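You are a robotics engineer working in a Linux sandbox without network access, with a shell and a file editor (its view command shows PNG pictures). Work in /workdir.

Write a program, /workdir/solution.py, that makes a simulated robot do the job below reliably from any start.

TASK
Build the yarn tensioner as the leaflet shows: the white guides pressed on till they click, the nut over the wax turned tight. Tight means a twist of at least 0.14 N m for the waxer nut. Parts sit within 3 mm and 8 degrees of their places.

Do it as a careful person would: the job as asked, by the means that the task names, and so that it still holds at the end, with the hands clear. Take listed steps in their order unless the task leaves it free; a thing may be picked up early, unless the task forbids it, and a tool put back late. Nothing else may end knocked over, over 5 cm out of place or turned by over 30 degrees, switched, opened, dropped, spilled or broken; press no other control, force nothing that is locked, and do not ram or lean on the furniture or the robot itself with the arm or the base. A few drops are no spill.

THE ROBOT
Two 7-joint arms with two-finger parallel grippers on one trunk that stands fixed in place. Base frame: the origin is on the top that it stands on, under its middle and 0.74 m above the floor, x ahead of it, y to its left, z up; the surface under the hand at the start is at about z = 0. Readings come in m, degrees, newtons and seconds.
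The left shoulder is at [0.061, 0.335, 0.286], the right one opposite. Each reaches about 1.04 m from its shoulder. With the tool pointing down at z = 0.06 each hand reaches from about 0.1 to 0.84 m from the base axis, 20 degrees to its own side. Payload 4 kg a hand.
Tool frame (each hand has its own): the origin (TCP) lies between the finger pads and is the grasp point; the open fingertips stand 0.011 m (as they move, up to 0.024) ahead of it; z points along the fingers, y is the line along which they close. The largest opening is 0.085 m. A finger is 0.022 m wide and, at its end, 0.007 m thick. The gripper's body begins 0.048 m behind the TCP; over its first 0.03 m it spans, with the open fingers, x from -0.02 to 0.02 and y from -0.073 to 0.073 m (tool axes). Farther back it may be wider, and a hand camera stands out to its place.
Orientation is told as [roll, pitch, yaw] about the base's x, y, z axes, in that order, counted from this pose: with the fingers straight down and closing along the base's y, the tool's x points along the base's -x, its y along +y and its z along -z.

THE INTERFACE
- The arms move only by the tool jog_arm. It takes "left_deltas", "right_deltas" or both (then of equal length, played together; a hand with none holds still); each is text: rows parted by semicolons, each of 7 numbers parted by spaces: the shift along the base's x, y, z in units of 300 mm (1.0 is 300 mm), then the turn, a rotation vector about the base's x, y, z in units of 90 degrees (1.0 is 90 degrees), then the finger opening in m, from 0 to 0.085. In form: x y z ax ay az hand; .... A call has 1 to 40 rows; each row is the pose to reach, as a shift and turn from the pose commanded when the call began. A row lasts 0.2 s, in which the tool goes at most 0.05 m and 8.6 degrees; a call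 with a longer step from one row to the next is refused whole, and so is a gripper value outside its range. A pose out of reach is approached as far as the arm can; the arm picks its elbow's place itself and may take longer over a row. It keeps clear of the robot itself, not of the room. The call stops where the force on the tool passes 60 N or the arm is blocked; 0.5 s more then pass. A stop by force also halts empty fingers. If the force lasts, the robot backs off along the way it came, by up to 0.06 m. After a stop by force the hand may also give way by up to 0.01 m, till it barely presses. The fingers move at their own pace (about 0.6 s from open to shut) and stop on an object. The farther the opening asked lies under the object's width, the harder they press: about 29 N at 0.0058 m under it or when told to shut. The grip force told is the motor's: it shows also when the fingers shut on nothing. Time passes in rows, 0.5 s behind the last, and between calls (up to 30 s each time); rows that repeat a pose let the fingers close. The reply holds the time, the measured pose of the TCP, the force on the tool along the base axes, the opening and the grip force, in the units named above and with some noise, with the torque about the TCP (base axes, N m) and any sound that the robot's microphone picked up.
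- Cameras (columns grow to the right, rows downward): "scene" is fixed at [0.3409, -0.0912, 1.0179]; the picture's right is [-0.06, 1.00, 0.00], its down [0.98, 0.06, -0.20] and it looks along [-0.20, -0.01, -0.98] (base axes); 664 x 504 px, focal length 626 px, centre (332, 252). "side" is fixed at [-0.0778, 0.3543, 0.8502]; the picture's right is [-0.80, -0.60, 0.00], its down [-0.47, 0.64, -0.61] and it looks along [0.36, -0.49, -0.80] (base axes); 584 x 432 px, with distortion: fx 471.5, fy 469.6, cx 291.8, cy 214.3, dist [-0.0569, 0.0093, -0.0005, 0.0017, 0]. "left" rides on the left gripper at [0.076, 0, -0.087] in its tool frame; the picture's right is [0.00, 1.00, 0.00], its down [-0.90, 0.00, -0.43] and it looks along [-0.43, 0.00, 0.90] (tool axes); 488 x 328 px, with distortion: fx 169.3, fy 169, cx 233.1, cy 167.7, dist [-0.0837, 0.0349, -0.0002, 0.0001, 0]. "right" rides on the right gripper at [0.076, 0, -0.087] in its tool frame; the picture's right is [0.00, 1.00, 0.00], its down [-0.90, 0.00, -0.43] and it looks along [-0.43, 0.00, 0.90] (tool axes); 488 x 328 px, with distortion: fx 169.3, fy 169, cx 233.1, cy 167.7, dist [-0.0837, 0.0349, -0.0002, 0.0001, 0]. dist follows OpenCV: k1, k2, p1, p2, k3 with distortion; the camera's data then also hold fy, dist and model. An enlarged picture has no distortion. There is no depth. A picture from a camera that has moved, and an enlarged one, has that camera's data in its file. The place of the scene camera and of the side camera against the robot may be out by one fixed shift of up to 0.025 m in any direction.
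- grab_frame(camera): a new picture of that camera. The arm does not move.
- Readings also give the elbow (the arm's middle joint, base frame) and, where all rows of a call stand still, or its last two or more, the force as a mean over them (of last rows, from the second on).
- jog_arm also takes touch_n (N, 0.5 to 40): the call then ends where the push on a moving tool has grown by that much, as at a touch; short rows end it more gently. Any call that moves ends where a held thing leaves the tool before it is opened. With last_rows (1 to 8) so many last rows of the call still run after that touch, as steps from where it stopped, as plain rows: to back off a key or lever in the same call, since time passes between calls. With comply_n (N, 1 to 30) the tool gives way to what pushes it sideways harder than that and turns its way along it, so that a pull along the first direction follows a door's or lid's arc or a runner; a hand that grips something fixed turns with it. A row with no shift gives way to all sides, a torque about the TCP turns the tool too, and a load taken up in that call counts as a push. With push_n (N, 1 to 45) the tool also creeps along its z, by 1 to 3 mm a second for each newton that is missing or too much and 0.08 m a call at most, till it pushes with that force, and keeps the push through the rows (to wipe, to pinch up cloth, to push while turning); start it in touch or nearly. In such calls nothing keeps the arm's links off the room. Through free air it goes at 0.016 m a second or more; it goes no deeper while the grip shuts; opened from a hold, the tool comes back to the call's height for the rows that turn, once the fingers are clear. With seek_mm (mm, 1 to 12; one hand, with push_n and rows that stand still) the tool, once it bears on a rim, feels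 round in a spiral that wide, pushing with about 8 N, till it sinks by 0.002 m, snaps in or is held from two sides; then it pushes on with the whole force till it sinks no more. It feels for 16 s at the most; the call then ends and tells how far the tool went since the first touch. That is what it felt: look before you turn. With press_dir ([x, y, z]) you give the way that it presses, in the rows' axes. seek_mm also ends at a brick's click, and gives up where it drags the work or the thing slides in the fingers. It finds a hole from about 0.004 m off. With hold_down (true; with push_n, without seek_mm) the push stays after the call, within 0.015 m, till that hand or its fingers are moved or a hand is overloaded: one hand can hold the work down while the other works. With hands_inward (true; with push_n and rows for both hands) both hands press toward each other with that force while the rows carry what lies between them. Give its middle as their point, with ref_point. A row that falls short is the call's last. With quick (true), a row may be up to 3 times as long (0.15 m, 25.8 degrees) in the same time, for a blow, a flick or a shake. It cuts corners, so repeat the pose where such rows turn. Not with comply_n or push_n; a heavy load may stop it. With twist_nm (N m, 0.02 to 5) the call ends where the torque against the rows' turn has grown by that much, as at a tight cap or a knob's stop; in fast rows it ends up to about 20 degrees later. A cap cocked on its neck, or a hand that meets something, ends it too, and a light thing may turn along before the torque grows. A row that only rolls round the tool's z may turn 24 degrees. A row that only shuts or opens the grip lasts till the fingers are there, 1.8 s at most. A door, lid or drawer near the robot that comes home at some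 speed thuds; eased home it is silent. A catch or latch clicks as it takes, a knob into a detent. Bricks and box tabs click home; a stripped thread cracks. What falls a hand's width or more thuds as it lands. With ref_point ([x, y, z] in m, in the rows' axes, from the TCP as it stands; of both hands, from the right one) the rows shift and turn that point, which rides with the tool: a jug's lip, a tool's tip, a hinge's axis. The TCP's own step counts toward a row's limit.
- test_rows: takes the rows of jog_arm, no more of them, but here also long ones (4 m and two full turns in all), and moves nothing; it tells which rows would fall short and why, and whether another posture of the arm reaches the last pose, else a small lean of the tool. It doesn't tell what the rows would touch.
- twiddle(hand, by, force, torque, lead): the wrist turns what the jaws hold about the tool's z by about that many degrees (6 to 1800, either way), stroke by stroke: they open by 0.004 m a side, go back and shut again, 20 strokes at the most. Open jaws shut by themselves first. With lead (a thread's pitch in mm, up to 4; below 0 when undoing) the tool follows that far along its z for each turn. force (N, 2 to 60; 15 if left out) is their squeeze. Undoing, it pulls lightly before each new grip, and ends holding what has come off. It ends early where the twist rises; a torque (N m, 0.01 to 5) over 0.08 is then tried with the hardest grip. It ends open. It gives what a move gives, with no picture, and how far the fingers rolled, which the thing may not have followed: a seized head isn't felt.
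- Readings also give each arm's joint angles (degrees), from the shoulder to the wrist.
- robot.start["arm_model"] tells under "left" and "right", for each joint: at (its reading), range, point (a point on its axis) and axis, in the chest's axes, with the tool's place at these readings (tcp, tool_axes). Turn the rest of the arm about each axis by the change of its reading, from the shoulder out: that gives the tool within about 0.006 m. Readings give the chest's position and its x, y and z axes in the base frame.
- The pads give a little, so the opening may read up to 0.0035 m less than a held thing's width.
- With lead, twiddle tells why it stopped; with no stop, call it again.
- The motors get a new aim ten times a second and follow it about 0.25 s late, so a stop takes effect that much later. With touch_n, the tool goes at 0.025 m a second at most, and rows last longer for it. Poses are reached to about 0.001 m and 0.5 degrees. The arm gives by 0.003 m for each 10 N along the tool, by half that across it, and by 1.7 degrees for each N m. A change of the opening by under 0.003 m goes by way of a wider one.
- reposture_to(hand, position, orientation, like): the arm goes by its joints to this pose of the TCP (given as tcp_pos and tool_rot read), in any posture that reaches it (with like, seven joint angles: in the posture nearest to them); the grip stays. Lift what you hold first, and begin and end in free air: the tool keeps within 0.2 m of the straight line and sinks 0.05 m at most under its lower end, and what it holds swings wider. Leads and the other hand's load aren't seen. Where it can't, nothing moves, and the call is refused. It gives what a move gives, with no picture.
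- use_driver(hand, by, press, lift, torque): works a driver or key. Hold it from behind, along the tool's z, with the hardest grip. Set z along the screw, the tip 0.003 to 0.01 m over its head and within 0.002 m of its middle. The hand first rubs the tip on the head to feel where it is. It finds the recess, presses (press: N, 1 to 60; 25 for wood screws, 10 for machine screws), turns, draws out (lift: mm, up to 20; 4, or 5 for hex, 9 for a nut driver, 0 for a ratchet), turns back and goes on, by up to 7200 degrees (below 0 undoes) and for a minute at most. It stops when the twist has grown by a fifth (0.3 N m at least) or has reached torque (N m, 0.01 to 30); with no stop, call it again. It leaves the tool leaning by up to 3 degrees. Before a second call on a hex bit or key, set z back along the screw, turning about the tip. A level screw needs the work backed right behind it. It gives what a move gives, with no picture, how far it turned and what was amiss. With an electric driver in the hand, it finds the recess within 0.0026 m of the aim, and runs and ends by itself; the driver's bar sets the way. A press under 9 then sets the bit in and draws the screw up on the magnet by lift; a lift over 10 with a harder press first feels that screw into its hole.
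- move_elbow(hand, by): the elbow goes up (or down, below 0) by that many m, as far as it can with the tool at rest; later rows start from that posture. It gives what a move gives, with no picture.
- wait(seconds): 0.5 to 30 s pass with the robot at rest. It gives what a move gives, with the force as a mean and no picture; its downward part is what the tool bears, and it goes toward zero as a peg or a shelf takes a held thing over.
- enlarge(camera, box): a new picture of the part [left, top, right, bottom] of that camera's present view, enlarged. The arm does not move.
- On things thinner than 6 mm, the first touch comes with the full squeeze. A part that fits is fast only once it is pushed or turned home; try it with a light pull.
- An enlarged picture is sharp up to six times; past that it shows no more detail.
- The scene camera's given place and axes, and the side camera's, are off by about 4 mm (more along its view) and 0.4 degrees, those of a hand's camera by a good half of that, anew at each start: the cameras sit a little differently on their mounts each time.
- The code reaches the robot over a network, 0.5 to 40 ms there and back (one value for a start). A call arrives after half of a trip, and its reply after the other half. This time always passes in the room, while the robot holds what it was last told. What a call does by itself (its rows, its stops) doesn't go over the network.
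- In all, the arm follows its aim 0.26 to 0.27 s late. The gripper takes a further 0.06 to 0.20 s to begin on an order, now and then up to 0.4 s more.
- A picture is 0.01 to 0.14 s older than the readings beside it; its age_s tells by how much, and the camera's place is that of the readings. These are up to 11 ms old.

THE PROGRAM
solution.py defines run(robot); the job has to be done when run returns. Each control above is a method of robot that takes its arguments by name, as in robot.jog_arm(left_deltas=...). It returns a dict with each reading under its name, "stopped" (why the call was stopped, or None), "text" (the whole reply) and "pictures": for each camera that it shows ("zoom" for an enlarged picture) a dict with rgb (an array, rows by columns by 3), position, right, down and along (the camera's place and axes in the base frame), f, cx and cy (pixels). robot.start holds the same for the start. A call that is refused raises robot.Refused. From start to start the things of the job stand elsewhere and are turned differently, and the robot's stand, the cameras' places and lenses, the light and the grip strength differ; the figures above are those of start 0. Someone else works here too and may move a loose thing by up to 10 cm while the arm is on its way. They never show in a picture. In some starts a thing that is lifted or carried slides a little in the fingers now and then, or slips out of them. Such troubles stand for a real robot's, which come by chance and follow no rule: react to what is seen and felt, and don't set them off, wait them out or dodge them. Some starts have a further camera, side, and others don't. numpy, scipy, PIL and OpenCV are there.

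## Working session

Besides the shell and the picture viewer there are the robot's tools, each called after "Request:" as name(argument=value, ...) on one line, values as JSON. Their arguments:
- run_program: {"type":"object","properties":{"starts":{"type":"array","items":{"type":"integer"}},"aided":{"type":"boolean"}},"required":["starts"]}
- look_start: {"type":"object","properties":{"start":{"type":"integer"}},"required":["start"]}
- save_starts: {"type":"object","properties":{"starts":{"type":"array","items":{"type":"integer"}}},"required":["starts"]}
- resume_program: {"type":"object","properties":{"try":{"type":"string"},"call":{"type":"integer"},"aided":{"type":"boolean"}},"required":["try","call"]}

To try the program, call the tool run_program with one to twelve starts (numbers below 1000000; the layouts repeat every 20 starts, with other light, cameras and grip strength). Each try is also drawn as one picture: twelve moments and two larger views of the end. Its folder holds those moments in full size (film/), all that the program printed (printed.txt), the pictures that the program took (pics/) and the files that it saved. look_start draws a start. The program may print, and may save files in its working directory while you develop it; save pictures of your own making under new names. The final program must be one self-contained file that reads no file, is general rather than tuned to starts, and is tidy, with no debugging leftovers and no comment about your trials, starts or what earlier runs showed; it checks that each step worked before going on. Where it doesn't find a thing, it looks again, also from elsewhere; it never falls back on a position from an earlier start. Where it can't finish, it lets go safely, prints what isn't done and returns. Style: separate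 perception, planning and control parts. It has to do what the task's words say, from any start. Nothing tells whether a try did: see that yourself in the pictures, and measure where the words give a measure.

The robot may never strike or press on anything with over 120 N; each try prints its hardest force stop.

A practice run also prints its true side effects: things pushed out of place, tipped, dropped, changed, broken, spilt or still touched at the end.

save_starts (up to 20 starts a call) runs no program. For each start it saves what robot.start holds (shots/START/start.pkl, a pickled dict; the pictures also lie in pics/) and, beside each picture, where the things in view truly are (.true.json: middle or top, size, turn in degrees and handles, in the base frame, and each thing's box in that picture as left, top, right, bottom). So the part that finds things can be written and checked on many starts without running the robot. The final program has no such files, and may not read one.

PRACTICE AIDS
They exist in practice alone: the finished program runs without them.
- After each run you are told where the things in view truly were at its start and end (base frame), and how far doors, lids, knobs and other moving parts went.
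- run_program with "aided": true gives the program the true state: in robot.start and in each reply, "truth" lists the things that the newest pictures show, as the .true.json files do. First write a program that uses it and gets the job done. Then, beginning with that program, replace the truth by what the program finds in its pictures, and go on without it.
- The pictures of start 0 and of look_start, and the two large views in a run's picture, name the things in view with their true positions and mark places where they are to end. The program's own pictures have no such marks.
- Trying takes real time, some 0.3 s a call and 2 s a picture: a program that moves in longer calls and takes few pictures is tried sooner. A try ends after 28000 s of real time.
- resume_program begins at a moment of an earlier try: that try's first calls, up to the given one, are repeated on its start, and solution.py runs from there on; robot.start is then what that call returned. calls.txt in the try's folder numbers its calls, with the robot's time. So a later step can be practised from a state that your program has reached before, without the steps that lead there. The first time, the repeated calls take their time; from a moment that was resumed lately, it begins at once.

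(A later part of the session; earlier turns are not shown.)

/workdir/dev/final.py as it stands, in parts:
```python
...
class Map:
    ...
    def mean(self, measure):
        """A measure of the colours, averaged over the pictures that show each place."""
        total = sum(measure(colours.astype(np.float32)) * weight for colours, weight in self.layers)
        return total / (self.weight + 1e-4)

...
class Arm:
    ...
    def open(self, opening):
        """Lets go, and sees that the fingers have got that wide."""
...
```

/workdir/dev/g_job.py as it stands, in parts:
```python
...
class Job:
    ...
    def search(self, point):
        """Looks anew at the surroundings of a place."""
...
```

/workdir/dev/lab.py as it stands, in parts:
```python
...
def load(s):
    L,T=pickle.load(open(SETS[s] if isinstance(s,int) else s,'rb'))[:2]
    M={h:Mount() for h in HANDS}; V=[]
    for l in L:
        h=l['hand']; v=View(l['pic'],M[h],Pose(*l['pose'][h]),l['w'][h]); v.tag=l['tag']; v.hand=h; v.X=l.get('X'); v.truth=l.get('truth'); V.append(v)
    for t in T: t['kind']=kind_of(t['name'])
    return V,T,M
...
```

```bash
cd /workdir/dev; sed -n 300,560p g_job.py
```

```text
        self.scene.loose = [other for other in self.scene.loose if other is not part]
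        if not pose:
            raise Mishap("it is no longer where it was seen")
        grasp = pose @ transfer.grasp
        self.scene.failed_grasps.append(grasp)
        arm.open(transfer.opening)
        arm.shift(before(0.03)(grasp))
        near = before(5 * MM)(grasp)
        path = between(arm.aim, near, SLOW_STEP) + between(near, grasp, 2 * FINE_STEP)
        touched = not arm.follow(path, touch_n=4)
        if np.linalg.norm(arm.pose.p - grasp.p) > 3 * MM:
            if touched:
                raise Mishap("the fingers met something on their way down")
            arm.give_up(path)
        if touched:
            arm.glide(before(1 * MM)(arm.aim))
        arm.close_on(between_pads(Part(part.kind, arm.pose.inverse() @ grasp @ transfer.load.pose)))

    def lift(self):
        """Lifts the gripped part, and sees how it sits in the fingers."""
        arm = self.arm
        if not arm.glide(above(0.012)(arm.aim), SLOW_STEP, touch_n=8):
            raise Mishap("it does not come up")
        arm.shift(above(LIFT - 0.012)(arm.aim))
        self.measure_load()
        self.scene.failed_grasps.pop()

    def measure_load(self):
        arm = self.arm
        view = arm.look((arm.pose @ arm.load.pose).p, 3)
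        arm.load = fit_held(arm.load, view)
        if arm.load.credibility < 0.35:
            raise Mishap("it sits askew in the fingers")
        return view

    def set_down(self, rests):
        """Puts the held part on the bench, at the first of these poses that the hand can."""
        arm = self.arm
        options = (self.planner.setting_down(arm.load, rest, SLACK / 2) for rest in rests)
        goal, _ = next(filter(None, options), (None, None))
        if not goal:
            raise Mishap("it cannot be set down as it is held")
        self.go(above(HOVER)(goal))
        arm.shift(above(0.015)(goal))
        arm.glide(above(-5 * MM)(goal), FINE_STEP, touch_n=2.5)
        self.scene.loose.append(Part(arm.load.kind, arm.pose @ arm.load.pose))
        self.let_go(HOVER)
        self.lost_at = None

    def let_go(self, rise):
        arm = self.arm
        arm.open(arm.width + LET_GO_PLAY)
        arm.shift(above(rise)(arm.aim))

    def seated(self, seat):
        """The tool pose that holds the load in its seat, turned as little as can be."""
        arm = self.arm
        home = self.scene.bed @ seat.pose
        x, y, _ = home.R.T @ (arm.aim @ arm.load.pose).R[:, 0]
        yaw = np.degrees(np.arctan2(y, x))
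        yaw = 90 * round(yaw / 90) if seat.kind is WAX else yaw
        return home @ spun(yaw) @ arm.load.pose.inverse()

    def thread(self, seat):
        """Brings the held part over its post and lowers it onto it."""
        arm = self.arm
        found = self.planner.fitting(seat, arm.load, SLACK)
        if not found:
            raise Mishap("it cannot go to its seat as it is held")
        drop = (found[0] @ arm.load.pose).p[2] - (self.scene.bed @ seat.pose).p[2]
        self.go(above(seat.travel + SIGHTING - drop)(found[0]))
        self.lost_at = (self.scene.bed @ seat.pose).p
        self.visited.add(seat)
        views = [arm.look(self.lost_at, 1.5)]
        self.measure_bed(views, [(seat.kind.shape, arm.pose @ arm.load.pose)])
        for across, along, spin in ((0, 0, 0), (0, 0, 0), (2, 0, 4), (-2, 0, -4), (0, 2, 8),
                                    (0, -2, -8)):
            arm.shift(above(seat.travel + 0.01)(self.seated(seat)))
            views = views[:1] + [self.measure_load(), arm.look(self.lost_at, 1.5)]
            self.measure_bed(views, [(seat.kind.shape, arm.pose @ arm.load.pose)])
            home = self.seated(seat)
            home = home.shifted((np.cross(home.R[:, 1], UP) * across + home.R[:, 1] * along) * MM)
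            if seat.kind is WAX:
                home = home @ arm.load.pose @ spun(spin) @ arm.load.pose.inverse()
            if self.lower(seat, home, drop):
                return
            arm.shift(above(seat.travel + 0.01)(home), SLOW_STEP)
            views = []
        raise Mishap("its hole does not find the post")

    def lower(self, seat, home, drop):
        """Lowers the held part along its post; tells whether it got far enough down."""
        arm = self.arm
        arm.shift(above(seat.travel + 4 * MM)(home), SLOW_STEP)
        if seat.kind is NUT:
            return self.start_nut(seat, home)
        entered = above(seat.travel - (13 if seat.kind in (WAX, COVER) else 6) * MM)(home)
        if not arm.glide(entered, FINE_STEP, touch_n=5):
            return False
        if seat.kind is not GUIDE:
            arm.glide(above(drop)(home), 2 * FINE_STEP, touch_n=7)
        return True

    def press_home(self, seat, snaps):
        """Presses the held guide down till it snaps; snaps is how many were heard before."""
        arm, home = self.arm, self.seated(seat)
        for force in (9, 14, 20):
            arm.glide(above(-7 * MM)(home), FINE_STEP, touch_n=force)
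            arm.ease()
            if self.link.snaps > snaps:
                break
        if self.link.snaps == snaps and not arm.is_held_down():
            raise Mishap("it does not snap on")
        self.secured.add(seat)

    def start_nut(self, seat, home):
        """Sets the held nut on its stud and turns it; tells whether the thread has caught."""
        arm = self.arm
        if arm.glide(above(seat.travel - 4 * MM)(home), FINE_STEP, touch_n=3):
            return False
        start = arm.aim
        self.turn_nut(self.stroke(seat), twist_nm=SNUG)
        if not arm.is_held_down():
            return False
        self.regrip_nut(start)
        return True

    def screw_tight(self, seat):
        """Runs the held nut down stroke by stroke, then tightens it by measure."""
        arm, start, stroke = self.arm, self.arm.aim, self.stroke(seat)
        for _ in range(int((seat.travel / THREAD_PITCH + 2) * 360 / stroke)):
            snug = not self.turn_nut(stroke, twist_nm=SNUG)
            self.regrip_nut(start)
            if snug and self.tighten(stroke):
                return self.secured.add(seat)
            if snug:
                self.regrip_nut(start)
        raise Mishap("it does not get tight")

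    def tighten(self, room):
        """Turns the snug nut on in small steps, till the twist reads tight beyond its noise."""
        twists = []
        for _ in np.arange(TIGHTENING_STEP, min(room, 45), TIGHTENING_STEP):
            self.turn_nut(TIGHTENING_STEP)
            twists.append(self.arm.twist(self.nut_axis()))
            if any(np.mean(twists[-count:]) > TIGHT + 4 * TWIST_NOISE / np.sqrt(count)
                   for count in range(3, len(twists) + 1)):
                return True
            if len(twists) > 6 and np.mean(twists[-5:]) < SNUG / 2:
                break
        return False

    def nut_axis(self):
        return (self.arm.aim @ self.arm.load.pose).p

    def stroke(self, seat):
        """How many degrees the held nut can be turned before the fingers take a new hold."""
        height = (self.scene.bed @ seat.pose).p[2] - self.nut_axis()[2]
        degrees = self.planner.free_turn(seat, above(height)(self.arm.aim))
        if degrees < 30:
            raise Mishap("the hand has no room to turn it")
        return degrees

    def turn_nut(self, degrees, **guards):
        """Turns the held nut clockwise, following its thread; False if that was stopped."""
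        axis, angles = self.nut_axis(), np.linspace(0, degrees, int(np.ceil(degrees / 4)) + 1)[1:]
        return self.arm.follow([about(axis, angle, THREAD_PITCH * angle / 360) @ self.arm.aim
                                for angle in angles], **guards)

    def regrip_nut(self, start):
        """Lets the nut go, turns the hand back to the way it faced at start, and grips again."""
        arm, nut, axis = self.arm, self.arm.load, self.nut_axis()
        degrees = turn_size(start.R, arm.aim.R)
        arm.open(nut.kind.width + LET_GO_PLAY)
        angles = np.linspace(0, degrees, int(degrees / ROW_TURN) + 2)[1:]
        if not arm.follow([about(axis, -angle) @ arm.aim for angle in angles], touch_n=6):
            raise Mishap("the fingers met something as they turned back")
        arm.close_on(nut)

    # Checking and mending

    def check(self, seat):
        """The seat's part if it is on its post, else None."""
        place = (self.scene.bed @ seat.pose).p
        for slant in (42, 30):
            views = self.look_round(place, 0.2, (1.5, 3.5), 1, slant)
            self.measure_bed(views)
            part = find_on_post(seat, views[1:], self.scene)
            if part:
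                return part
        self.visited.discard(seat)
        self.secured.discard(seat)
        return None

    def is_home(self, seat, part):
        rise = (part.pose.p - (self.scene.bed @ seat.pose).p)[2]
        return abs(rise) < 2.5 * MM and (seat in self.secured or seat.kind not in FASTENED)

    def inspect(self):
        """The posts' topmost seats that a last look at the whole bed does not show filled."""
        seats = list({seat.x: seat for seat in STEPS}.values())
        with suppress(Mishap):
            views = self.look_round(self.scene.bed.p + UP * 0.03, 0.27, [1.7], 2, 35)
            self.measure_bed(views)
            found = {seat: find_on_post(seat, views, self.scene) for seat in seats}
            return [seat for seat, part in found.items() if not (part and self.is_home(seat, part))]
        return seats

    def recover(self):
        """Gets the working hand empty and into free air, in a posture that the planner knows."""
        arm = self.arm
        with suppress(Mishap):
            if arm.load and not arm.is_held_down():
                self.put_aside()
        if arm.load or arm.dropped_at is not None:
            self.lost_at = arm.pose.p if arm.dropped_at is None else arm.dropped_at
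            arm.dropped_at = None
        with suppress(Mishap):
            arm.open(min(max(arm.width, arm.opening) + LET_GO_PLAY, OPEN))
            arm.rise_to(0.13)
        with suppress(Mishap):
            if not arm.posture_error()[1] < 70:
                arm.rise_to(0.35)
                arm.reposture(self.planner.park)

    def put_aside(self):
        """Sets the held part on a free spot, or failing that on what is under it."""
        arm = self.arm
        arm.rise_to(0.13)
        try:
            self.set_down(resting_places(self.scene, arm.load.kind, arm.aim.p))
        except Mishap:
            if arm.load:
                arm.glide(above(-arm.aim.p[2])(arm.aim), SLOW_STEP, touch_n=2.5)


def run(robot):
    job = Job(robot)
    try:
        job.build()
    except Mishap as mishap:
        print(f"Giving up: {mishap}.")
    job.withdraw()
    for seat in STEPS:
        if seat not in job.scene.built:
            print(f"Not done: {seat}.")
```

```bash
cd /workdir; cat tmp/t45.py tmp/t46.py tmp/t48.py tmp/snap.py tmp/t44.py dev/lab.py dev/ed.py; sed -n 1,90p dev/c_kin.py; ls runs
```

```text
"""collects the look_closely calls of runs into tmp/close_RUN.pkl"""
import sys; sys.path[:0]=['dev','tmp']; from replay import *; from snap import *
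def collect(d,upto):
    out=[]
    def hook(G):
        f=G['Job'].look_closely
        def g(self,point):
            a=len(G['_LOG']); r=f(self,point); sc=plain_scene(self.scene,G['STEPS'])
            if r: sc['loose'].pop()
            out.append(dict(calls=(a,len(G['_LOG'])),point=point,scene=sc,hand=self.arm.hand,err=self.arm.mount.error,bench=self.arm.mount.bench,res=r and (r.kind.name,(r.pose.p,r.pose.R),r.credibility)))
            return r
        G['Job'].look_closely=g
    replay('runs/'+d,upto,own=True,hook=hook); pickle.dump(out,open(f'tmp/close_{d}.pkl','wb')); print(d,len(out))
for d in sys.argv[1:]: collect(d.split(':')[0],int((d+':99999').split(':')[1]))
import sys,pickle,numpy as np
st,L=pickle.load(open(f'runs/{sys.argv[1]}/calls.pkl','rb'))
for i in range(int(sys.argv[2]),int(sys.argv[3])+1):
    n,k,r=L[i]
    if n=='jog_arm':
        h=[h for h in('left','right') if h+'_deltas' in k][0]; rows=k[h+'_deltas'].split(';'); last=np.array(rows[-1].split(),float)
        print(i,f"{r['time_s']:.1f}",h[0],len(rows),(last[:3]*300).round(1),(last[3:6]*90).round(1),f'o{last[6]*1e3:.1f}','|',(np.array(r[h+'_tcp_pos'])*1e3).round(1),r[h+'_tool_rot'],'F',r[h+'_ft_force'],'M',r[h+'_moment'],'w',r[h+'_gripper_width'],r[h+'_grip_force'],(r['stopped'] or '')[:70],r.get('heard') or '')
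    else: print(i,n,r if isinstance(r,str) else '')
import sys,pickle,numpy as np,glob
np.set_printoptions(precision=1,suppress=True,linewidth=200)
def track(run):
    st,L=pickle.load(open(f'runs/{run}/calls.pkl','rb')); cmd={h:np.array(st[h+'_tcp_pos']) for h in('left','right')}; out=[]; clean={h:True for h in cmd}; prev={h:np.array(st[h+'_joint angles']) for h in cmd}
    for i,(n,k,r) in enumerate(L):
        if isinstance(r,str) or n=='enlarge': continue
        h=k.get('hand') or next((h for h in cmd if h+'_deltas' in k),None)
        if not h: continue
        m=np.array(r[h+'_tcp_pos']); q=np.array(r[h+'_joint angles']); rows=[]
        if n=='reposture_to': cmd[h]=np.array(k['position']); clean[h]=True
        if n=='jog_arm':
            rows=k[h+'_deltas'].split(';'); cmd[h]=cmd[h]+np.array(rows[-1].split(),float)[:3]*.3
        if r['stopped'] or 'out of reach' in r['text'] and n=='jog_arm': cmd[h]=m.copy(); clean[h]=False
        out.append((run,i,n,h,len(rows),k.get('touch_n'),(m-cmd[h])*1e3,clean[h],q-prev[h],r[h+'_grip_force'],q)); prev[h]=q
    return out
if __name__=='__main__':
  for o in track(sys.argv[1]):
    if int(sys.argv[2])<=o[1]<=int(sys.argv[3]): print(*o[1:9])
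"""plain-data snapshots of scenes, for lab use"""
def plain_scene(sc,STEPS):
    P=lambda p:p and (p.p,p.R)
    return dict(feet=[P(f) for f in sc.feet],leaflet=P(sc.leaflet),bed=P(sc.bed),boards=[P(b) for b in sc.boards],loose=[(p.kind.name,P(p.pose),p.credibility) for p in sc.loose],built=[STEPS.index(s) for s in sc.built])
"""pictures of a run between two calls: RUN from to"""
exec(open('dev/lab.py').read())
st,L=pickle.load(open(f'runs/{sys.argv[1]}/calls.pkl','rb')); ims=[]
for a in sys.argv[2:]:
  lo,hi=map(int,(a+'-'+a).split('-')[:2])
  for i in range(lo,hi+1):
    n,k,r=L[i]
    if n=='enlarge':
        im=cv2.imdecode(r['pictures']['zoom']['rgb'],1); im=cv2.resize(im,(600,403)); cv2.putText(im,str(i),(5,20),0,.7,(255,0,0),2); ims.append(im)
mont(ims,2 if len(ims)<7 else 3,'tmp/a.png',1 if len(ims)<7 else .75)
import sys, pickle, time, glob, os
for _f in os.environ.get('PARTS','a_geometry b_shapes b_parts d_view d_find').split():
    if os.path.exists(f'/workdir/dev/{_f}.py'): exec(compile(open(f'/workdir/dev/{_f}.py').read(),_f,'exec'))
np.set_printoptions(precision=2,suppress=True,linewidth=190)
def mont(ims,n,path,scale=1):
    H=max(i.shape[0] for i in ims);W=max(i.shape[1] for i in ims)
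    ims=[cv2.copyMakeBorder(i,0,H-i.shape[0],0,W-i.shape[1],0) for i in ims]
    while len(ims)%n: ims.append(np.zeros_like(ims[0]))
    m=np.vstack([np.hstack(ims[k:k+n]) for k in range(0,len(ims),n)])
    if scale!=1: m=cv2.resize(m,None,fx=scale,fy=scale,interpolation=cv2.INTER_AREA if scale<1 else cv2.INTER_CUBIC)
    cv2.imwrite(path,m[...,::-1])
SETS={int(p.split('start')[1].split('/')[0]):p for p in glob.glob('/workdir/runs/00[56]_start*/log.pkl')}
NAME={'steel':'disc','brass':'cup','red':'red','blue':'blue','wax roll':'wax','wax cover':'cover','porcelain':'guide','waxer nut':'nut','tensioner bed':'bed','tensioner leaflet':'leaflet','waxer parts':'board','disc board':'board'}
def kind_of(n): return next((v for k,v in NAME.items() if n.startswith(k)),n)
def load(s):
    L,T=pickle.load(open(SETS[s] if isinstance(s,int) else s,'rb'))[:2]
    M={h:Mount() for h in HANDS}; V=[]
    for l in L:
        h=l['hand']; v=View(l['pic'],M[h],Pose(*l['pose'][h]),l['w'][h]); v.tag=l['tag']; v.hand=h; v.X=l.get('X'); v.truth=l.get('truth'); V.append(v)
    for t in T: t['kind']=kind_of(t['name'])
    return V,T,M
def bed_truth(T):
    t=[t for t in T if t['kind']=='bed'][0]; return Pose(np.array([*t['centre'][:2],0.]),turn(UP,t['yaw']))
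def overlay(v,items,k=2,crop=None,gain=1.0):
    im=cv2.convertScaleAbs(cv2.resize(v.rgb,None,fx=k,fy=k,interpolation=cv2.INTER_CUBIC),alpha=gain)
    for shape,pose in items:
        P=pose.apply(shape.edges(pose.local(v.camera.p))[0]); P=P[v.sees(P)]
        for u in (v.project(P)+.5)*k-.5: cv2.circle(im,tuple(int(x*16) for x in u),12,(255,0,255),-1,cv2.LINE_AA,4)
    if crop is not None:
        X,r=crop; u=(v.project(X)+.5)*k; r=int(r/v.pixel_size(X)*k)
        im=cv2.getRectSubPix(im,(2*r,2*r),(float(u[0]),float(u[1])))
    return im
FLAT=lambda s=10,a=3: leeway((s,s,.01),(.01,.01,a))
KN=dict(guide=GUIDE,disc=DISC,cup=CUP,red=RED,blue=BLUE,wax=WAX,cover=COVER,nut=NUT); NK={v:k for k,v in KN.items()}; SHAPES={k:v.shape for k,v in KN.items()}
def yaw_of(P): return np.degrees(np.arctan2(P.R[1,0],P.R[0,0]))
def tilt_of(P): return angle_between(P.axis,UP)
def scene_of(T,parts=False):
    sc=Scene([IDENTITY.shifted([.06,y,0]) for y in(.33,-.33)])
    flat=lambda t:Pose(np.array([*t['centre'][:2],0.]),turn(UP,t['yaw']))
    sc.boards=[flat(t) for t in T if t['kind']=='board']; sc.bed=bed_truth(T)
    L=flat([t for t in T if t['kind']=='leaflet'][0]); sc.leaflet=L.shifted(L.R@[0,-.096,0])
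    return sc
class F:
    def __init__(s,f): s.f='/workdir/dev/'+f; s.s=open(s.f).read()
    def sub(s,a,b):
        assert s.s.count(a)==1,(s.s.count(a),a); s.s=s.s.replace(a,b); s.save(); return s
    def between(s,a,b,new):
        assert s.s.count(a)==1,(s.s.count(a),a)
        i=s.s.index(a); j=s.s.index(b,i) if b else len(s.s); s.s=s.s[:i]+new+s.s[j:]; s.save(); return s
    def save(s): open(s.f,'w').write(s.s)


# ======================================================================================
# Planning
# ======================================================================================

ROW_TURN, TRAVEL_STEP, CARRY_STEP = 7.5, 0.04, 0.025
YAW_STEP, LONGEST_STROKE = 15, 10
PITCHES = (0, 12, -12, 22, -22, 32, -32, 45, -45, 60, -60, 75, 90, 105, 120, -120, 135, -135,
           158, -158, 180)
LET_GO_PLAY = 9 * MM
HOVER, LIFT, SIGHTING = 0.055, 0.05, 0.04
ROUTE_GAPS = (14 * MM, 7 * MM, 3 * MM)
LINK_RADIUS, KEEP_OUT, HINDRANCE_SIZE = 45 * MM, 18 * MM, 30 * MM
LEVER = np.repeat([1, 0.1], 3)  # weighs a shift against a turn
STEEPEST_TILT = 66
SLACK = 2 * MM
LEAST_MARGINS = np.array([10, 5, 10, 2, 10, 4, 25])
EASY_MARGINS = np.array([30, 25, 30, 10, 30, 20, 70])


class Kinematics:
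    """One arm as a ball shoulder, a hinged elbow and a ball wrist; all methods take stacks."""

    def __init__(self, model, chest):
        placed, points, axes = Pose(np.array(chest, float), np.eye(3)), [], []
        for point, axis, reading in zip(model["point"], model["axis"], model["at"]):
            points.append(placed.apply(point))
            axes.append(placed.R @ axis)
            R = turn(axis, -reading)
            placed = placed @ Pose(point - R @ point, R)
        heights = [points[1][2], points[3][2], points[5][2], placed.apply(model["tcp"])[2]]
        self.upper, self.fore, self.hand = np.diff(heights)
        self.shoulder = np.array([*points[0][:2], heights[0]])
        self.sign = np.sign([axis[1] + axis[2] for axis in axes])
        self.limits = np.array(model["range"], float)
        self.limits[4] = -90, 90  # Beyond this, inverse() turns the wrist over.
        self.flange = placed.R @ np.array(model["tool_axes"]).T

    @staticmethod
    def _chain(angles):
        R = np.eye(3)
        for i, angle in enumerate(angles):
            R = R @ turn([0, 1, 0] if i % 2 else UP, angle)
        return R

    def forward(self, joints):
        """Elbow, wrist, tool position and tool rotation for rows of joint angles."""
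        a = (np.atleast_2d(joints) * self.sign).T
        elbow = self.shoulder + self.upper * self._chain(a[:2])[:, :, 2]
        wrist = elbow + self.fore * self._chain(a[:4])[:, :, 2]
        R = self._chain(a)
        return elbow, wrist, wrist + self.hand * R[:, :, 2], R @ self.flange

    def inverse(self, p, R, swivel=0.0):
        """Joint angles with the elbow up, swung out by swivel; NaN where out of reach."""
        p, R = np.reshape(p, (-1, 3)), np.reshape(R, (-1, 3, 3))
        span = p - self.hand * R[:, :, 2] - self.shoulder
        length, along = np.linalg.norm(span, axis=1), unit(span)
        bend = (length ** 2 - self.upper ** 2 - self.fore ** 2) / (2 * self.upper * self.fore)
        lift = np.arccos(np.clip((self.upper ** 2 + length ** 2 - self.fore ** 2)
                                 / (2 * self.upper * length), -1, 1))[:, None]
        above = unit(UP - along * along[:, 2:])
        swing = np.reshape(np.radians(swivel), (-1, 1))
        out = np.cos(swing) * above + np.sin(swing) * np.cross(along, above)
        upper = np.cos(lift) * along + np.sin(lift) * out
        a1, a2 = self._aim(upper, along)
        fore = np.einsum("nij,ni->nj", self._chain([a1, a2]), span - self.upper * upper)
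        a3 = np.degrees(np.arctan2(fore[:, 1], fore[:, 0]))
        a4 = np.degrees(np.arccos(np.clip(bend, -1, 1)))
        rest = np.swapaxes(self._chain([a1, a2, a3, a4]), 1, 2) @ R @ self.flange.T
        a5, a6 = self._aim(rest[:, :, 2], np.array([[1.0, 0, 0]]))
        rest = np.swapaxes(self._chain([a5, a6]), 1, 2) @ rest
        a7 = np.degrees(np.arctan2(rest[:, 1, 0], rest[:, 0, 0]))
        joints = np.column_stack([a1, a2, a3, a4, a5, a6, a7]) * self.sign
        joints[np.abs(bend) > 1] = np.nan
        return joints

    @staticmethod
    def _aim(direction, ahead):
        """Pan and tilt that point a z axis along direction, panning toward ahead."""
        side = np.where(np.sum(direction[:, :2] * ahead[:, :2], axis=1) < 0, -1.0, 1.0)
        return (np.degrees(np.arctan2(side * direction[:, 1], side * direction[:, 0])),
                side * np.degrees(np.arccos(np.clip(direction[:, 2], -1, 1))))

    def margin(self, joints):
        """Each joint's distance from its nearer limit, negative where out of reach."""
        gaps = np.minimum(joints - self.limits[:, 0], self.limits[:, 1] - joints)
        return np.nan_to_num(gaps, nan=-180.0)

002_start9
003_start9
004_start4
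005_start0
005_start10
005_start15
005_start2
006_start1
006_start11
006_start12
006_start13
006_start14
006_start3
006_start4
006_start5
006_start6
006_start7
006_start8
006_start9
007_start4
008_start4
009_start1
009_start4
009_start5
010_start1
011_start20
011_start22
011_start26
011_start27
011_start29
011_start30
011_start31
011_start33
011_start35
011_start36
011_start37
011_start38
012_start1
013_start41
013_start43
013_start44
013_start45
013_start48
013_start50
013_start52
013_start53
013_start54
013_start55
013_start56
013_start59
```

```bash
cd /workdir; cat > tmp/t49.py <<'E'
import sys,pickle,glob,re,collections
C=collections.Counter(); ex={}
for d in sorted(glob.glob('runs/01[0-3]_start*')):
    try: st,L=pickle.load(open(d+'/calls.pkl','rb'))
    except Exception as e: continue
    for i,(n,k,r) in enumerate(L):
        if isinstance(r,str): key='REF '+re.sub(r'[-\d.]+','#',r)[:200]; C[key]+=1; ex.setdefault(key,(d,i)); continue
        if n=='enlarge': continue
        for line in r['text'].split('\n'):
            key=n[:3]+' '+re.sub(r'-?\d[\d.]*','#',line).replace('left','H').replace('right','H')[:330]
            C[key]+=1; ex.setdefault(key,(d,i))
for k,c in sorted(C.items()): print(c,k,ex[k] if c<50 else '')
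E
python tmp/t49.py | cut -c1-420; python tmp/t46.py 013_start56 0 5 >/dev/null; grep -n "does not get tight" -B40 runs/013_start56/log.txt | cut -c1-220 | head -90
```

```text
1 jog H hand out of reach, approached as far as the arm can: row # (row #: joint # at its end (# is at the shoulder); short by # m and # degrees) ('runs/011_start29', 252)
9 jog H hand out of reach, approached as far as the arm can: row # (row #: the arm would meet the robot's body; short by # m and # degrees) ('runs/011_start31', 106)
7958 jog H joints allow a turn about the tool's z of: [#, #] 
15916 jog H_elbow: [#, #, #] 
15916 jog H_ft_force: [#, #, #] 
15916 jog H_grip_force: # 
15916 jog H_gripper_width: # 
15916 jog H_joint angles: [#, #, #, #, #, #, #] 
11266 jog H_mean force: [#, #, #] 
15916 jog H_moment: [#, #, #] 
15916 jog H_tcp_pos: [#, #, #] 
15916 jog H_tool_rot: [#, #, #] 
7958 jog chest axes: [[#, #, #], [#, #, #], [#, #, #]] 
7958 jog chest position: [#, #, #] 
237 jog head pan, tilt: [#, #] 
46 jog heard: snap ('runs/010_start1', 89)
2 jog heard: thud ('runs/011_start37', 272)
1 jog stopped in row # (H hand): the arm was blocked; the commanded pose is now the measured one ('runs/011_start22', 139)
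149 jog stopped in row # (H hand): the force on the tool changed by as much as was asked; the commanded pose now lies on the row's line, as far along as the tool got 
12 jog stopped in row # (H hand): the force on the tool passed its limit at # N (the readings are from after the stop); the commanded pose is now the measured one ('runs/011_start30', 266)
8 jog stopped in row # (H hand): the held thing H the tool; the commanded pose is now the measured one ('runs/011_start22', 304)
51 jog stopped in row # (H hand): the torque grew by the amount asked; the commanded pose is now the measured one 
443 jog stops so far: # 
25 jog stops so far: #, the hardest at # N ('runs/011_start30', 266)
1 jog the H forearm leant on something, up to # N ('runs/011_start22', 139)
1 jog the H upper arm leant on something, up to # N ('runs/011_start36', 228)
7958 jog time_s: # 
534 mov H hand out of reach, approached as far as the arm can: row # 
1072 mov H_elbow: [#, #, #] 
1072 mov H_ft_force: [#, #, #] 
1072 mov H_grip_force: # 
1072 mov H_gripper_width: # 
1072 mov H_joint angles: [#, #, #, #, #, #, #] 
1072 mov H_moment: [#, #, #] 
1072 mov H_tcp_pos: [#, #, #] 
1072 mov H_tool_rot: [#, #, #] 
536 mov chest axes: [[#, #, #], [#, #, #], [#, #, #]] 
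536 mov chest position: [#, #, #] 
20 mov head pan, tilt: [#, #] ('runs/011_start26', 32)
34 mov stops so far: # ('runs/011_start22', 157)
1 mov stops so far: #, the hardest at # N ('runs/011_start30', 291)
1 mov the H upper arm leant on something, up to # N ('runs/011_start36', 229)
536 mov time_s: # 
100 rep H_elbow: [#, #, #] 
100 rep H_ft_force: [#, #, #] 
100 rep H_grip_force: # 
100 rep H_gripper_width: # 
100 rep H_joint angles: [#, #, #, #, #, #, #] 
100 rep H_moment: [#, #, #] 
100 rep H_tcp_pos: [#, #, #] 
100 rep H_tool_rot: [#, #, #] 
50 rep chest axes: [[#, #, #], [#, #, #], [#, #, #]] 
50 rep chest position: [#, #, #] 
2 rep head pan, tilt: [#, #] ('runs/011_start26', 2)
50 rep time_s: # 
5258 wai H_elbow: [#, #, #] 
5258 wai H_ft_force: [#, #, #] 
5258 wai H_grip_force: # 
5258 wai H_gripper_width: # 
5258 wai H_joint angles: [#, #, #, #, #, #, #] 
5258 wai H_mean force: [#, #, #] 
5258 wai H_moment: [#, #, #] 
5258 wai H_tcp_pos: [#, #, #] 
5258 wai H_tool_rot: [#, #, #] 
2629 wai chest axes: [[#, #, #], [#, #, #], [#, #, #]] 
2629 wai chest position: [#, #, #] 
3 wai head pan, tilt: [#, #] ('runs/011_start26', 94)
128 wai stops so far: # 
2629 wai time_s: # 
349-1050.2 #511    = twist 0.1159 
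350-1050.9 #512    = twist 0.0642 
351-1051.6 #513    = twist 0.0601 
352-1052.4 #514    = twist 0.0066 
353-1053.1 #515    = twist -0.0063 
354-1053.8 #516    = twist 0.0104 
355-1054.8 #518       . jog_arm {'touch_n': 6} [311.7 -63.1  81.2] F [0.5, 0.1, -1.2] M [0.02, -0.02, 0.03] R [-0.3, -22.1, -101.3]  w 0.0349 0.0   
356-1056.6 #520       . jog_arm {'twist_nm': 0.07} [312.3 -62.3  80.7] F [-0.4, -0.1, 0.1] M [0.0, -0.09, -0.03] R [-0.2, -22.1, -101.8]  w 0.0268 21.1 stopped in row 2 (left hand): the torque grew by the amount asked; t
357-1058.6 #522       . jog_arm {'touch_n': 6} [312.3 -62.3  80.5] F [0.3, 0.2, 0.4] M [0.01, 0.02, 0.0] R [-0.2, -22.1, -101.2]  w 0.0352 0.2   
358-1061.0 #524    = twist 0.0663 
359-1061.7 #525    = twist 0.0411 
360-1062.5 #526    = twist 0.0773 
361-1063.7 #527    = twist 0.0849 
362-1064.4 #528    = twist 0.0278 
363-1065.2 #529    = twist 0.0133 
364-1065.9 #530    = twist -0.0029 
365-1066.6 #531    = twist -0.0450 
366-1068.1 #533       . jog_arm {'touch_n': 6} [312.2 -61.3  81.8] F [0.6, 0.2, 0.3] M [-0.01, 0.03, -0.03] R [-0.4, -22.3, -101.6]  w 0.0349 0.0   
367-1070.1 #535       . jog_arm {'twist_nm': 0.07} [312.3 -61.7  81.7] F [-0.3, 0.0, 0.4] M [0.03, -0.07, 0.01] R [-0.1, -22.3, -101.4]  w 0.027 21.1 stopped in row 2 (left hand): the torque grew by the amount asked; the
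368-1072.1 #537       . jog_arm {'touch_n': 6} [312.4 -61.7  81.6] F [-0.7, 0.1, -0.4] M [-0.01, -0.02, 0.0] R [-0.1, -22.3, -101.4]  w 0.0353 0.0   
369-1074.7 #539    = twist 0.0913 
370-1075.4 #540    = twist 0.1347 
371-1076.1 #541    = twist 0.0396 
372-1077.5 #542    = twist -0.0213 
373-1079.0 #543    = twist 0.0341 
374-1079.8 #544    = twist 0.0537 
375-1080.5 #545    = twist 0.0057 
376-1082.4 #547       . jog_arm {'touch_n': 6} [312.2 -61.8  82.7] F [0.1, -0.1, -0.7] M [-0.02, 0.0, 0.01] R [-0.5, -22.4, -101.5]  w 0.035 0.0   
377-1084.5 #549       . jog_arm {'twist_nm': 0.07} [315.3 -63.4  82.1] F [1.0, 2.4, 1.2] M [-0.09, -0.13, -0.13] R [-0.4, -22.5, -118.9]  w 0.0259 24.1 stopped in row 6 (left hand): the torque grew by the amount asked; t
378-1088.1 #551       . jog_arm {'touch_n': 6} [312.9 -61.8  82.7] F [0.4, 0.5, -0.1] M [-0.02, -0.01, 0.03] R [-0.6, -22.6, -101.0]  w 0.0357 0.1   
379-1091.1 #553    = twist 0.1373 
380-1091.8 #554    = twist 0.0880 
381-1092.5 #555    = twist 0.0942 
382-1093.3 #556    = twist 0.0934 
383-1094.0 #557    = twist 0.0614 
384-1094.7 #558    = twist 0.0298 
385-1095.5 #559    = twist 0.0532 
386-1096.2 #560    = twist 0.0141 
387-1096.9 #561    = twist -0.0235 
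388-1098.0 #563       . jog_arm {'touch_n': 6} [313.1 -61.   81.8] F [0.7, 0.9, 0.2] M [-0.01, 0.02, 0.02] R [-0.6, -22.5, -101.1]  w 0.0349 0.0   
389:1100.1 #564    ! screw_tight it does not get tight
```

```bash
cd /workdir; grep -n "fill the waxer nut" -A400 runs/013_start56/log.txt | grep -v "twist 0\.\|twist -0\." | cut -c1-230 | head -120
```

```text
(no output)
```

```bash
cd /workdir; python tmp/t46.py 013_start56 545 620 | cut -c1-230; cat runs/013_start56/printed.txt; ls runs/013_start56
```

```text
545 1082.4 l 1 [0. 0. 0.] [0. 0. 0.] o34.9 | [314.  -62.4  82.1] [-0.4, -22.4, -111.5] F [0.3, -0.1, 0.0] M [-0.02, -0.03, 0.03] w 0.035 0.2  
546 1083.3 l 2 [-1.5  0.6  0. ] [-0.  -0.  10.1] o34.9 | [312.2 -61.8  82.7] [-0.5, -22.4, -101.5] F [0.1, -0.1, -0.7] M [-0.02, 0.0, 0.01] w 0.035 0.0  
547 1084.5 l 1 [0. 0. 0.] [0. 0. 0.] o17.9 | [312.3 -61.9  82.4] [-0.5, -22.4, -101.5] F [0.1, -0.3, 1.3] M [0.03, -0.01, -0.01] w 0.0269 20.5  
548 1086.5 l 38 [ -0.9 -17.7  -0.4] [  -0.   -0. -150.] o17.9 | [315.3 -63.4  82.1] [-0.4, -22.5, -118.9] F [1.0, 2.4, 1.2] M [-0.09, -0.13, -0.13] w 0.0259 24.1 stopped in row 6 (left hand): the torque grew by the amount asked; t
549 1088.1 l 1 [0. 0. 0.] [0. 0. 0.] o34.9 | [315.3 -63.4  82.1] [-0.5, -22.5, -118.4] F [0.6, 1.3, -0.1] M [-0.05, 0.0, 0.01] w 0.0357 0.0  
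550 1089.2 l 3 [-2.5  1.3  0. ] [-0.  -0.  17.5] o34.9 | [312.9 -61.8  82.7] [-0.6, -22.6, -101.0] F [0.4, 0.5, -0.1] M [-0.02, -0.01, 0.03] w 0.0357 0.1  
551 1090.4 l 1 [0. 0. 0.] [0. 0. 0.] o17.9 | [312.4 -61.6  82.9] [-0.7, -22.6, -101.0] F [-2.7, -0.1, 1.6] M [-0.03, 0.07, -0.03] w 0.0265 21.3  
552 1091.1 l 1 [ 0.2 -0.1 -0. ] [ 0.   0.  -1.5] o17.9 | [312.6 -61.9  82.9] [-0.7, -22.3, -102.2] F [-2.6, 1.1, 0.9] M [-0.01, -0.01, 0.11] w 0.0265 21.7  
553 1091.8 l 1 [ 0.2 -0.1 -0. ] [ 0.  -0.  -1.5] o17.9 | [312.8 -62.3  82.9] [-0.8, -22.2, -103.5] F [-2.1, -0.1, 1.2] M [0.02, 0.03, 0.07] w 0.0265 21.6  
554 1092.5 l 1 [ 0.2 -0.1 -0. ] [ 0.   0.  -1.5] o17.9 | [313.  -62.7  82.8] [-0.6, -22.5, -105.6] F [-3.2, 2.1, 2.4] M [0.03, 0.09, 0.06] w 0.0265 21.1  
555 1093.3 l 1 [ 0.2 -0.1 -0. ] [-0.   0.  -1.5] o17.9 | [313.1 -63.2  82.9] [-0.8, -22.5, -107.1] F [-3.6, 1.4, 2.6] M [0.01, 0.1, 0.06] w 0.0265 21.4  
556 1094.0 l 1 [ 0.2 -0.1 -0. ] [ 0.   0.  -1.5] o17.9 | [313.3 -63.5  82.8] [-0.9, -22.5, -108.4] F [-3.4, 1.5, 3.8] M [-0.01, 0.06, 0.03] w 0.0265 21.8  
557 1094.7 l 1 [ 0.2 -0.1 -0. ] [ 0.  -0.  -1.5] o17.9 | [313.5 -63.5  82.8] [-0.8, -22.4, -109.9] F [-2.3, 0.6, 3.6] M [-0.05, -0.04, 0.01] w 0.0265 20.8  
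558 1095.5 l 1 [ 0.2 -0.1 -0. ] [ 0.   0.  -1.5] o17.9 | [313.9 -63.3  82.6] [-0.7, -22.5, -111.4] F [-3.0, 0.0, 2.3] M [-0.02, -0.05, 0.03] w 0.0265 21.0  
559 1096.2 l 1 [ 0.2 -0.1 -0. ] [ 0.  -0.  -1.5] o17.9 | [314.1 -63.5  82.5] [-0.7, -22.6, -113.0] F [-0.6, -0.1, 2.5] M [-0.01, 0.0, 0.01] w 0.0265 21.3  
560 1096.9 l 1 [ 0.2 -0.1 -0. ] [-0.   0.  -1.5] o17.9 | [314.4 -63.3  82.5] [-0.5, -22.5, -114.5] F [-2.2, -0.1, 2.5] M [-0.07, -0.01, -0.04] w 0.0263 20.7  
561 1098.0 l 1 [0. 0. 0.] [0. 0. 0.] o34.9 | [315.1 -62.6  81.3] [-0.5, -22.5, -114.5] F [-1.0, -0.8, -0.8] M [0.01, -0.01, 0.03] w 0.0349 0.2  
562 1099.0 l 2 [-2.   0.9  0. ] [ 0.  -0.  13.5] o34.9 | [313.1 -61.   81.8] [-0.6, -22.5, -101.1] F [0.7, 0.9, 0.2] M [-0.01, 0.02, 0.02] w 0.0349 0.0  
563 1100.1 l 1 [0. 0. 0.] [0. 0. 0.] o17.9 | [312.6 -60.9  81.9] [-0.7, -22.5, -101.1] F [-1.1, 0.8, -0.4] M [0.01, 0.03, -0.02] w 0.0269 20.6  
564 1101.1 l 10 [0. 0. 5.] [0. 0. 0.] o17.9 | [312.6 -60.9  81.9] [-0.7, -22.5, -101.1] F [-0.1, 0.1, -0.2] M [0.01, 0.03, -0.04] w 0.0269 21.0 stopped in row 3 (left hand): the force on the tool changed by as much 
565 1102.2 l 2 [ 0.   0.  -1.3] [0. 0. 0.] o17.9 | [312.6 -61.   81.9] [-0.7, -22.4, -101.1] F [-1.0, 4.0, 2.7] M [0.08, -0.01, -0.01] w 0.0269 20.6  
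566 1104.0 l 1 [0. 0. 0.] [0. 0. 0.] o35.9 | [312.6 -60.9  81.9] [-0.7, -22.5, -101.0] F [0.3, 0.5, 0.1] M [0.04, -0.03, 0.06] w 0.0362 0.0  
567 1105.8 l 6 [ 0.   0.  49.4] [0. 0. 0.] o35.9 | [312.6 -62.3 131.4] [-0.7, -22.5, -101.0] F [0.1, 0.2, -0.1] M [-0.01, 0.02, 0.01] w 0.0362 0.0  
568 1107.4 l 1 [0. 0. 0.] [0. 0. 0.] o85.0 | [312.5 -62.3 131.2] [-0.7, -22.5, -101.0] F [0.2, 0.2, 0.4] M [0.03, 0.0, 0.01] w 0.0853 0.1  
569 1109.0 l 5 [13.6 17.1 16.3] [  6.7  -2.8 -18.5] o85.0 | [325.  -45.7 146.2] [0.0, -15.1, -119.6] F [0.1, -0.2, -0.3] M [0.01, 0.03, -0.03] w 0.0853 0.1  
570 enlarge 
571 enlarge 
572 1119.0 l 12 [-17.7 -28.3 -12.7] [  6.9 -15.  -71.2] o85.0 | [309.2 -73.1 133.9] [-0.3, 0.0, 168.6] F [0.0, -1.2, -1.0] M [0.01, 0.02, 0.0] w 0.0853 0.1  
573 enlarge 
574 1120.3 l 1 [0. 0. 0.] [-0. -0.  0.] o41.9 | [309.2 -73.  133.9] [-0.3, 0.0, 168.6] F [-0.2, -0.9, -0.4] M [-0.04, 0.0, 0.03] w 0.0425 0.0  
575 1121.6 l 4 [  0.7   0.5 -25.3] [-0.1 -0.  -0. ] o41.9 | [309.6 -72.1 108.4] [-0.1, 0.3, 168.6] F [-0.1, -0.2, -0.7] M [0.0, 0.01, 0.01] w 0.0425 0.0  
576 1124.1 l 10 [ -0.1  -0.2 -29.9] [-0. -0. -0.] o41.9 | [308.5 -73.3  78.2] [-0.1, 0.3, 168.6] F [-0.5, 0.0, -0.1] M [-0.01, 0.02, -0.01] w 0.0425 0.1  
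577 1126.0 l 1 [0. 0. 0.] [0. 0. 0.] o17.9 | [308.8 -72.2  79. ] [-0.3, 0.3, 168.7] F [0.2, 2.6, 0.2] M [-0.01, -0.03, -0.03] w 0.0267 24.7  
578 1126.9 l 38 [ 1.2  0.1 -0.4] [   0.   -0. -150.] o17.9 | [309.  -72.2  78.9] [-0.3, 0.4, 167.8] F [1.5, -0.5, 1.4] M [0.03, 0.0, -0.11] w 0.0267 24.3 stopped in row 2 (left hand): the torque grew by the amount asked; the 
579 1128.4 l 1 [0. 0. 0.] [0. 0. 0.] o34.9 | [308.9 -72.2  78.9] [-0.2, 0.4, 168.1] F [0.8, 0.1, -0.4] M [0.02, 0.03, -0.04] w 0.0348 0.1  
580 1129.2 l 1 [-0. -0.  0.] [0.  0.  0.7] o34.9 | [308.8 -72.3  78.8] [-0.2, 0.4, 169.1] F [0.2, -0.9, -1.2] M [0.05, -0.05, 0.01] w 0.0348 0.1  
581 1130.1 l 1 [0. 0. 0.] [0. 0. 0.] o17.9 | [308.8 -72.2  78.9] [-0.2, 0.4, 169.1] F [-0.1, 0.2, 0.6] M [0.03, 0.01, 0.0] w 0.0269 20.1  
582 1130.8 l 1 [ 0.  0. -0.] [-0.  -0.  -1.5] o17.9 | [309.1 -72.2  78.9] [-0.2, 0.4, 167.8] F [-0.1, 0.7, 2.0] M [-0.02, 0.06, 0.16] w 0.0269 19.5  
583 1131.6 l 1 [ 0.  0. -0.] [-0.  -0.  -1.5] o17.9 | [309.3 -72.2  78.8] [-0.1, 0.4, 166.4] F [0.9, -0.1, 4.7] M [-0.07, 0.07, 0.13] w 0.0269 19.5  
584 1132.3 l 1 [ 0.  0. -0.] [-0.  -0.  -1.5] o17.9 | [309.7 -72.4  78.7] [-0.1, 0.4, 164.9] F [1.3, -0.5, 1.5] M [-0.05, -0.01, 0.09] w 0.0269 20.2  
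585 1133.0 l 1 [ 0.  0. -0.] [-0.  -0.  -1.5] o17.9 | [309.5 -72.3  78.7] [0.0, 0.6, 163.0] F [3.0, -2.2, -0.7] M [-0.03, -0.06, 0.1] w 0.0269 20.0  
586 1133.7 l 1 [ 0.  0. -0.] [-0.  -0.  -1.5] o17.9 | [309.4 -72.2  78.8] [-0.1, 0.2, 161.6] F [1.4, -2.3, 0.0] M [-0.04, -0.02, 0.05] w 0.0269 19.4  
587 1134.5 l 1 [ 0.  0. -0.] [-0.   0.  -1.5] o17.9 | [309.  -72.   78.6] [-0.1, 0.2, 160.2] F [-0.2, -0.3, 0.8] M [-0.02, 0.01, 0.07] w 0.0269 20.6  
588 1135.7 l 1 [ 0.  0. -0.] [-0.   0.  -1.5] o17.9 | [309.1 -72.   78.6] [-0.1, 0.2, 158.5] F [0.4, 0.9, -0.6] M [0.01, 0.0, 0.07] w 0.0269 24.1  
589 1136.4 l 1 [ 0.  0. -0.] [-0.   0.  -1.5] o17.9 | [309.2 -72.   78.6] [-0.1, 0.2, 157.0] F [0.2, 0.1, 0.6] M [-0.02, 0.01, 0.07] w 0.0261 23.8  
590 1137.2 l 1 [ 0.  0. -0.] [-0.   0.  -1.5] o17.9 | [309.3 -72.1  78.6] [-0.2, 0.2, 155.6] F [1.5, 1.3, -0.9] M [-0.01, -0.04, 0.02] w 0.0261 23.6  
591 1137.9 l 1 [ 0.  0. -0.] [-0.  -0.  -1.5] o17.9 | [309.4 -72.1  78.6] [-0.2, 0.2, 154.3] F [2.1, 1.2, 0.5] M [-0.03, 0.01, 0.04] w 0.0261 23.8  
592 1138.6 l 1 [ 0.  0. -0.] [ 0.   0.  -1.5] o17.9 | [309.5 -72.2  78.7] [-0.2, 0.3, 152.9] F [2.0, 2.6, 0.2] M [-0.01, 0.0, 0.17] w 0.0259 23.5  
593 1139.3 l 1 [ 0.  0. -0.] [-0.   0.  -1.5] o17.9 | [309.7 -72.2  78.7] [-0.2, 0.4, 151.4] F [2.6, -1.1, -0.8] M [-0.03, -0.02, 0.19] w 0.0259 23.4  
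594 1140.1 l 1 [ 0.  0. -0.] [-0.  -0.  -1.5] o17.9 | [309.4 -72.   78.7] [-0.1, 0.6, 149.7] F [2.3, -0.5, -0.1] M [-0.03, -0.01, 0.2] w 0.0259 23.6  
595 1140.8 l 1 [ 0.  0. -0.] [-0.   0.  -1.5] o17.9 | [309.3 -72.   78.7] [-0.2, 0.3, 148.3] F [1.5, 0.9, -0.5] M [0.0, -0.01, 0.24] w 0.0259 23.1  
596 1141.5 l 1 [ 0.  0. -0.] [-0.  -0.  -1.5] o17.9 | [309.3 -72.   78.7] [-0.2, 0.3, 147.1] F [2.9, 0.5, -0.3] M [-0.01, -0.01, 0.25] w 0.0259 23.3  
597 1142.5 l 1 [0. 0. 0.] [0. 0. 0.] o34.9 | [308.5 -72.9  79.9] [-0.1, 0.3, 146.6] F [0.2, -0.3, 0.7] M [-0.02, -0.02, 0.0] w 0.0352 0.1  
598 1144.2 l 6 [ 0.   0.  46.5] [0. 0. 0.] o34.9 | [308.5 -71.8 125.7] [-0.1, 0.3, 146.6] F [-0.9, 0.1, 0.4] M [0.02, -0.02, 0.0] w 0.0352 0.1  
599 1145.6 l 1 [0. 0. 0.] [0. 0. 0.] o85.0 | [308.4 -71.7 125.3] [-0.2, 0.3, 146.6] F [0.8, 0.2, -0.5] M [0.02, -0.01, 0.0] w 0.0854 0.0  
600 1148.2 l 10 [30.5  9.9 21.6] [ 1.8 15.8 53.6] o85.0 | [339.  -64.1 146.4] [-0.5, -15.0, -159.8] F [0.3, -0.5, 0.3] M [-0.03, -0.02, -0.02] w 0.0854 0.0  
601 enlarge 
602 enlarge 
603 1150.6 l 5 [38.4 82.9 20.4] [-0.1 -0.  -0. ] o85.0 | [377.4  20.2 169.4] [-0.3, -15.0, -159.8] F [0.1, 0.0, -0.5] M [0.04, 0.01, -0.01] w 0.0854 0.1  
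604 enlarge 
605 1154.7 l 13 [-35.1 -94.7  -0.6] [ -0.1   0.  -80. ] o85.0 | [343.5 -74.6 166.8] [0.1, -15.1, 120.0] F [0.4, 0.1, 0.4] M [0.02, -0.02, 0.01] w 0.0854 0.0  
606 enlarge 
607 1163.6 l 25 [-231.   597.7  273. ] [  2.5 -19.  134. ] o85.0 | [111.7 521.8 438.9] [0.0, 0.0, -104.7] F [0.4, 0.1, 1.2] M [-0.02, 0.02, 0.02] w 0.0854 0.1  
608 move_elbow 
Trouble with the waxer nut on the waxer's stud: it does not get tight.
built 11 real 2659 cpu 248
calls.pkl
calls.txt
film
film.png
log.txt
pics
printed.txt
solution.pyTraceback (most recent call last):
  File "/workdir/tmp/t46.py", line 4, in <module>
    n,k,r=L[i]
          ~^^^
IndexError: list index out of range
```

```bash
cd /workdir; cat > tmp/t50.py <<'E'
import sys,pickle,glob,re,numpy as np
for d in sorted(glob.glob(sys.argv[1])):
    st,L=pickle.load(open(d+'/calls.pkl','rb')); print(d); seq=[]
    for line in open(d+'/log.txt'):
        m=re.search(r'#(\d+)\s+= twist (\S+)',line)
        if m:
            i=int(m[1])-1; n,k,r=L[i]; h=[h for h in('left','right') if h+'_deltas' in k][0] if n=='jog_arm' else None
            if h: seq.append((i,float(m[2]),r[h+'_gripper_width'],r[h+'_grip_force'],r[h+'_tool_rot']))
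    groups=[]
    for s in seq:
        if groups and groups[-1][-1][0]==s[0]-1: groups[-1].append(s)
        else: groups.append([s])
    for g in groups:
        print('  #',g[0][0],'F',round(np.mean([s[3] for s in g])),'pitch',g[0][4][1],'tw',' '.join(f'{s[1]*100:.0f}' for s in g),'| w',' '.join(f'{s[2]*1e4-200:.0f}' for s in g))
E
python tmp/t50.py 'runs/013_*' | cut -c1-260
```

```text
runs/013_start41
runs/013_start43
  # 475 F 32 pitch -21.5 tw 13 12 19 20 21 22 | w 59 59 59 59 59 59
runs/013_start44
  # 437 F 34 pitch 0.2 tw 7 9 10 11 12 18 15 20 19 23 25 | w 68 68 68 68 68 68 68 68 68 68 68
runs/013_start45
  # 468 F 38 pitch 0.7 tw 15 9 12 11 13 13 19 16 21 20 22 | w 69 69 69 69 69 69 69 69 69 69 69
runs/013_start48
  # 509 F 40 pitch -11.4 tw 9 12 9 15 14 15 15 16 22 22 25 | w 68 68 68 68 68 68 68 68 68 68 68
runs/013_start50
  # 447 F 25 pitch 0.2 tw 6 9 15 15 15 15 13 16 14 19 15 17 13 12 7 1 3 8 14 15 18 21 20 25 | w 66 66 66 66 66 66 66 66 66 66 66 66 66 66 66 65 65 65 64 64 64 64 64 64
runs/013_start52
  # 491 F 41 pitch 0.5 tw 10 10 8 13 15 18 23 21 20 | w 65 65 65 65 65 65 65 65 65
runs/013_start53
  # 444 F 33 pitch -20.7 tw 19 19 20 24 | w 65 65 65 65
runs/013_start54
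  # 464 F 20 pitch 0.6 tw 9 8 11 14 16 13 13 8 8 13 7 1 5 13 16 18 17 21 21 19 20 | w 68 68 68 68 68 68 68 68 68 68 64 64 64 64 60 60 60 60 60 60 60
runs/013_start55
  # 441 F 20 pitch 1.8 tw 6 9 15 14 7 10 5 1 2 7 13 7 12 16 20 18 19 21 26 | w 70 70 70 70 70 70 70 66 66 66 58 58 58 58 58 58 58 58 58
runs/013_start56
  # 453 F 24 pitch -22.2 tw 10 6 2 3 4 1 -5 | w 68 68 68 68 63 63 63
  # 467 F 21 pitch -22.2 tw 11 10 5 1 3 -2 -0 | w 69 69 69 69 62 62 62
  # 481 F 21 pitch -22.0 tw 13 11 8 6 3 -4 -6 | w 69 69 69 69 69 64 64
  # 495 F 24 pitch -22.0 tw 10 8 5 2 2 2 1 | w 67 67 67 67 67 64 64
  # 509 F 21 pitch -22.1 tw 11 12 6 6 1 -1 1 | w 69 69 69 69 69 69 65
  # 523 F 23 pitch -22.1 tw 7 4 8 8 3 1 -0 -4 | w 70 70 70 70 70 70 66 66
  # 538 F 22 pitch -22.3 tw 9 13 4 -2 3 5 1 | w 69 69 69 69 69 69 64
  # 552 F 21 pitch -22.3 tw 14 9 9 9 6 3 5 1 -2 | w 65 65 65 65 65 65 65 65 63
  # 582 F 22 pitch 0.4 tw 16 13 9 10 5 7 7 7 2 4 17 19 20 24 25 | w 69 69 69 69 69 69 69 61 61 61 59 59 59 59 59
runs/013_start59
  # 457 F 23 pitch 0.2 tw 10 13 11 13 18 18 17 19 25 | w 65 65 65 65 65 65 65 65 65
```

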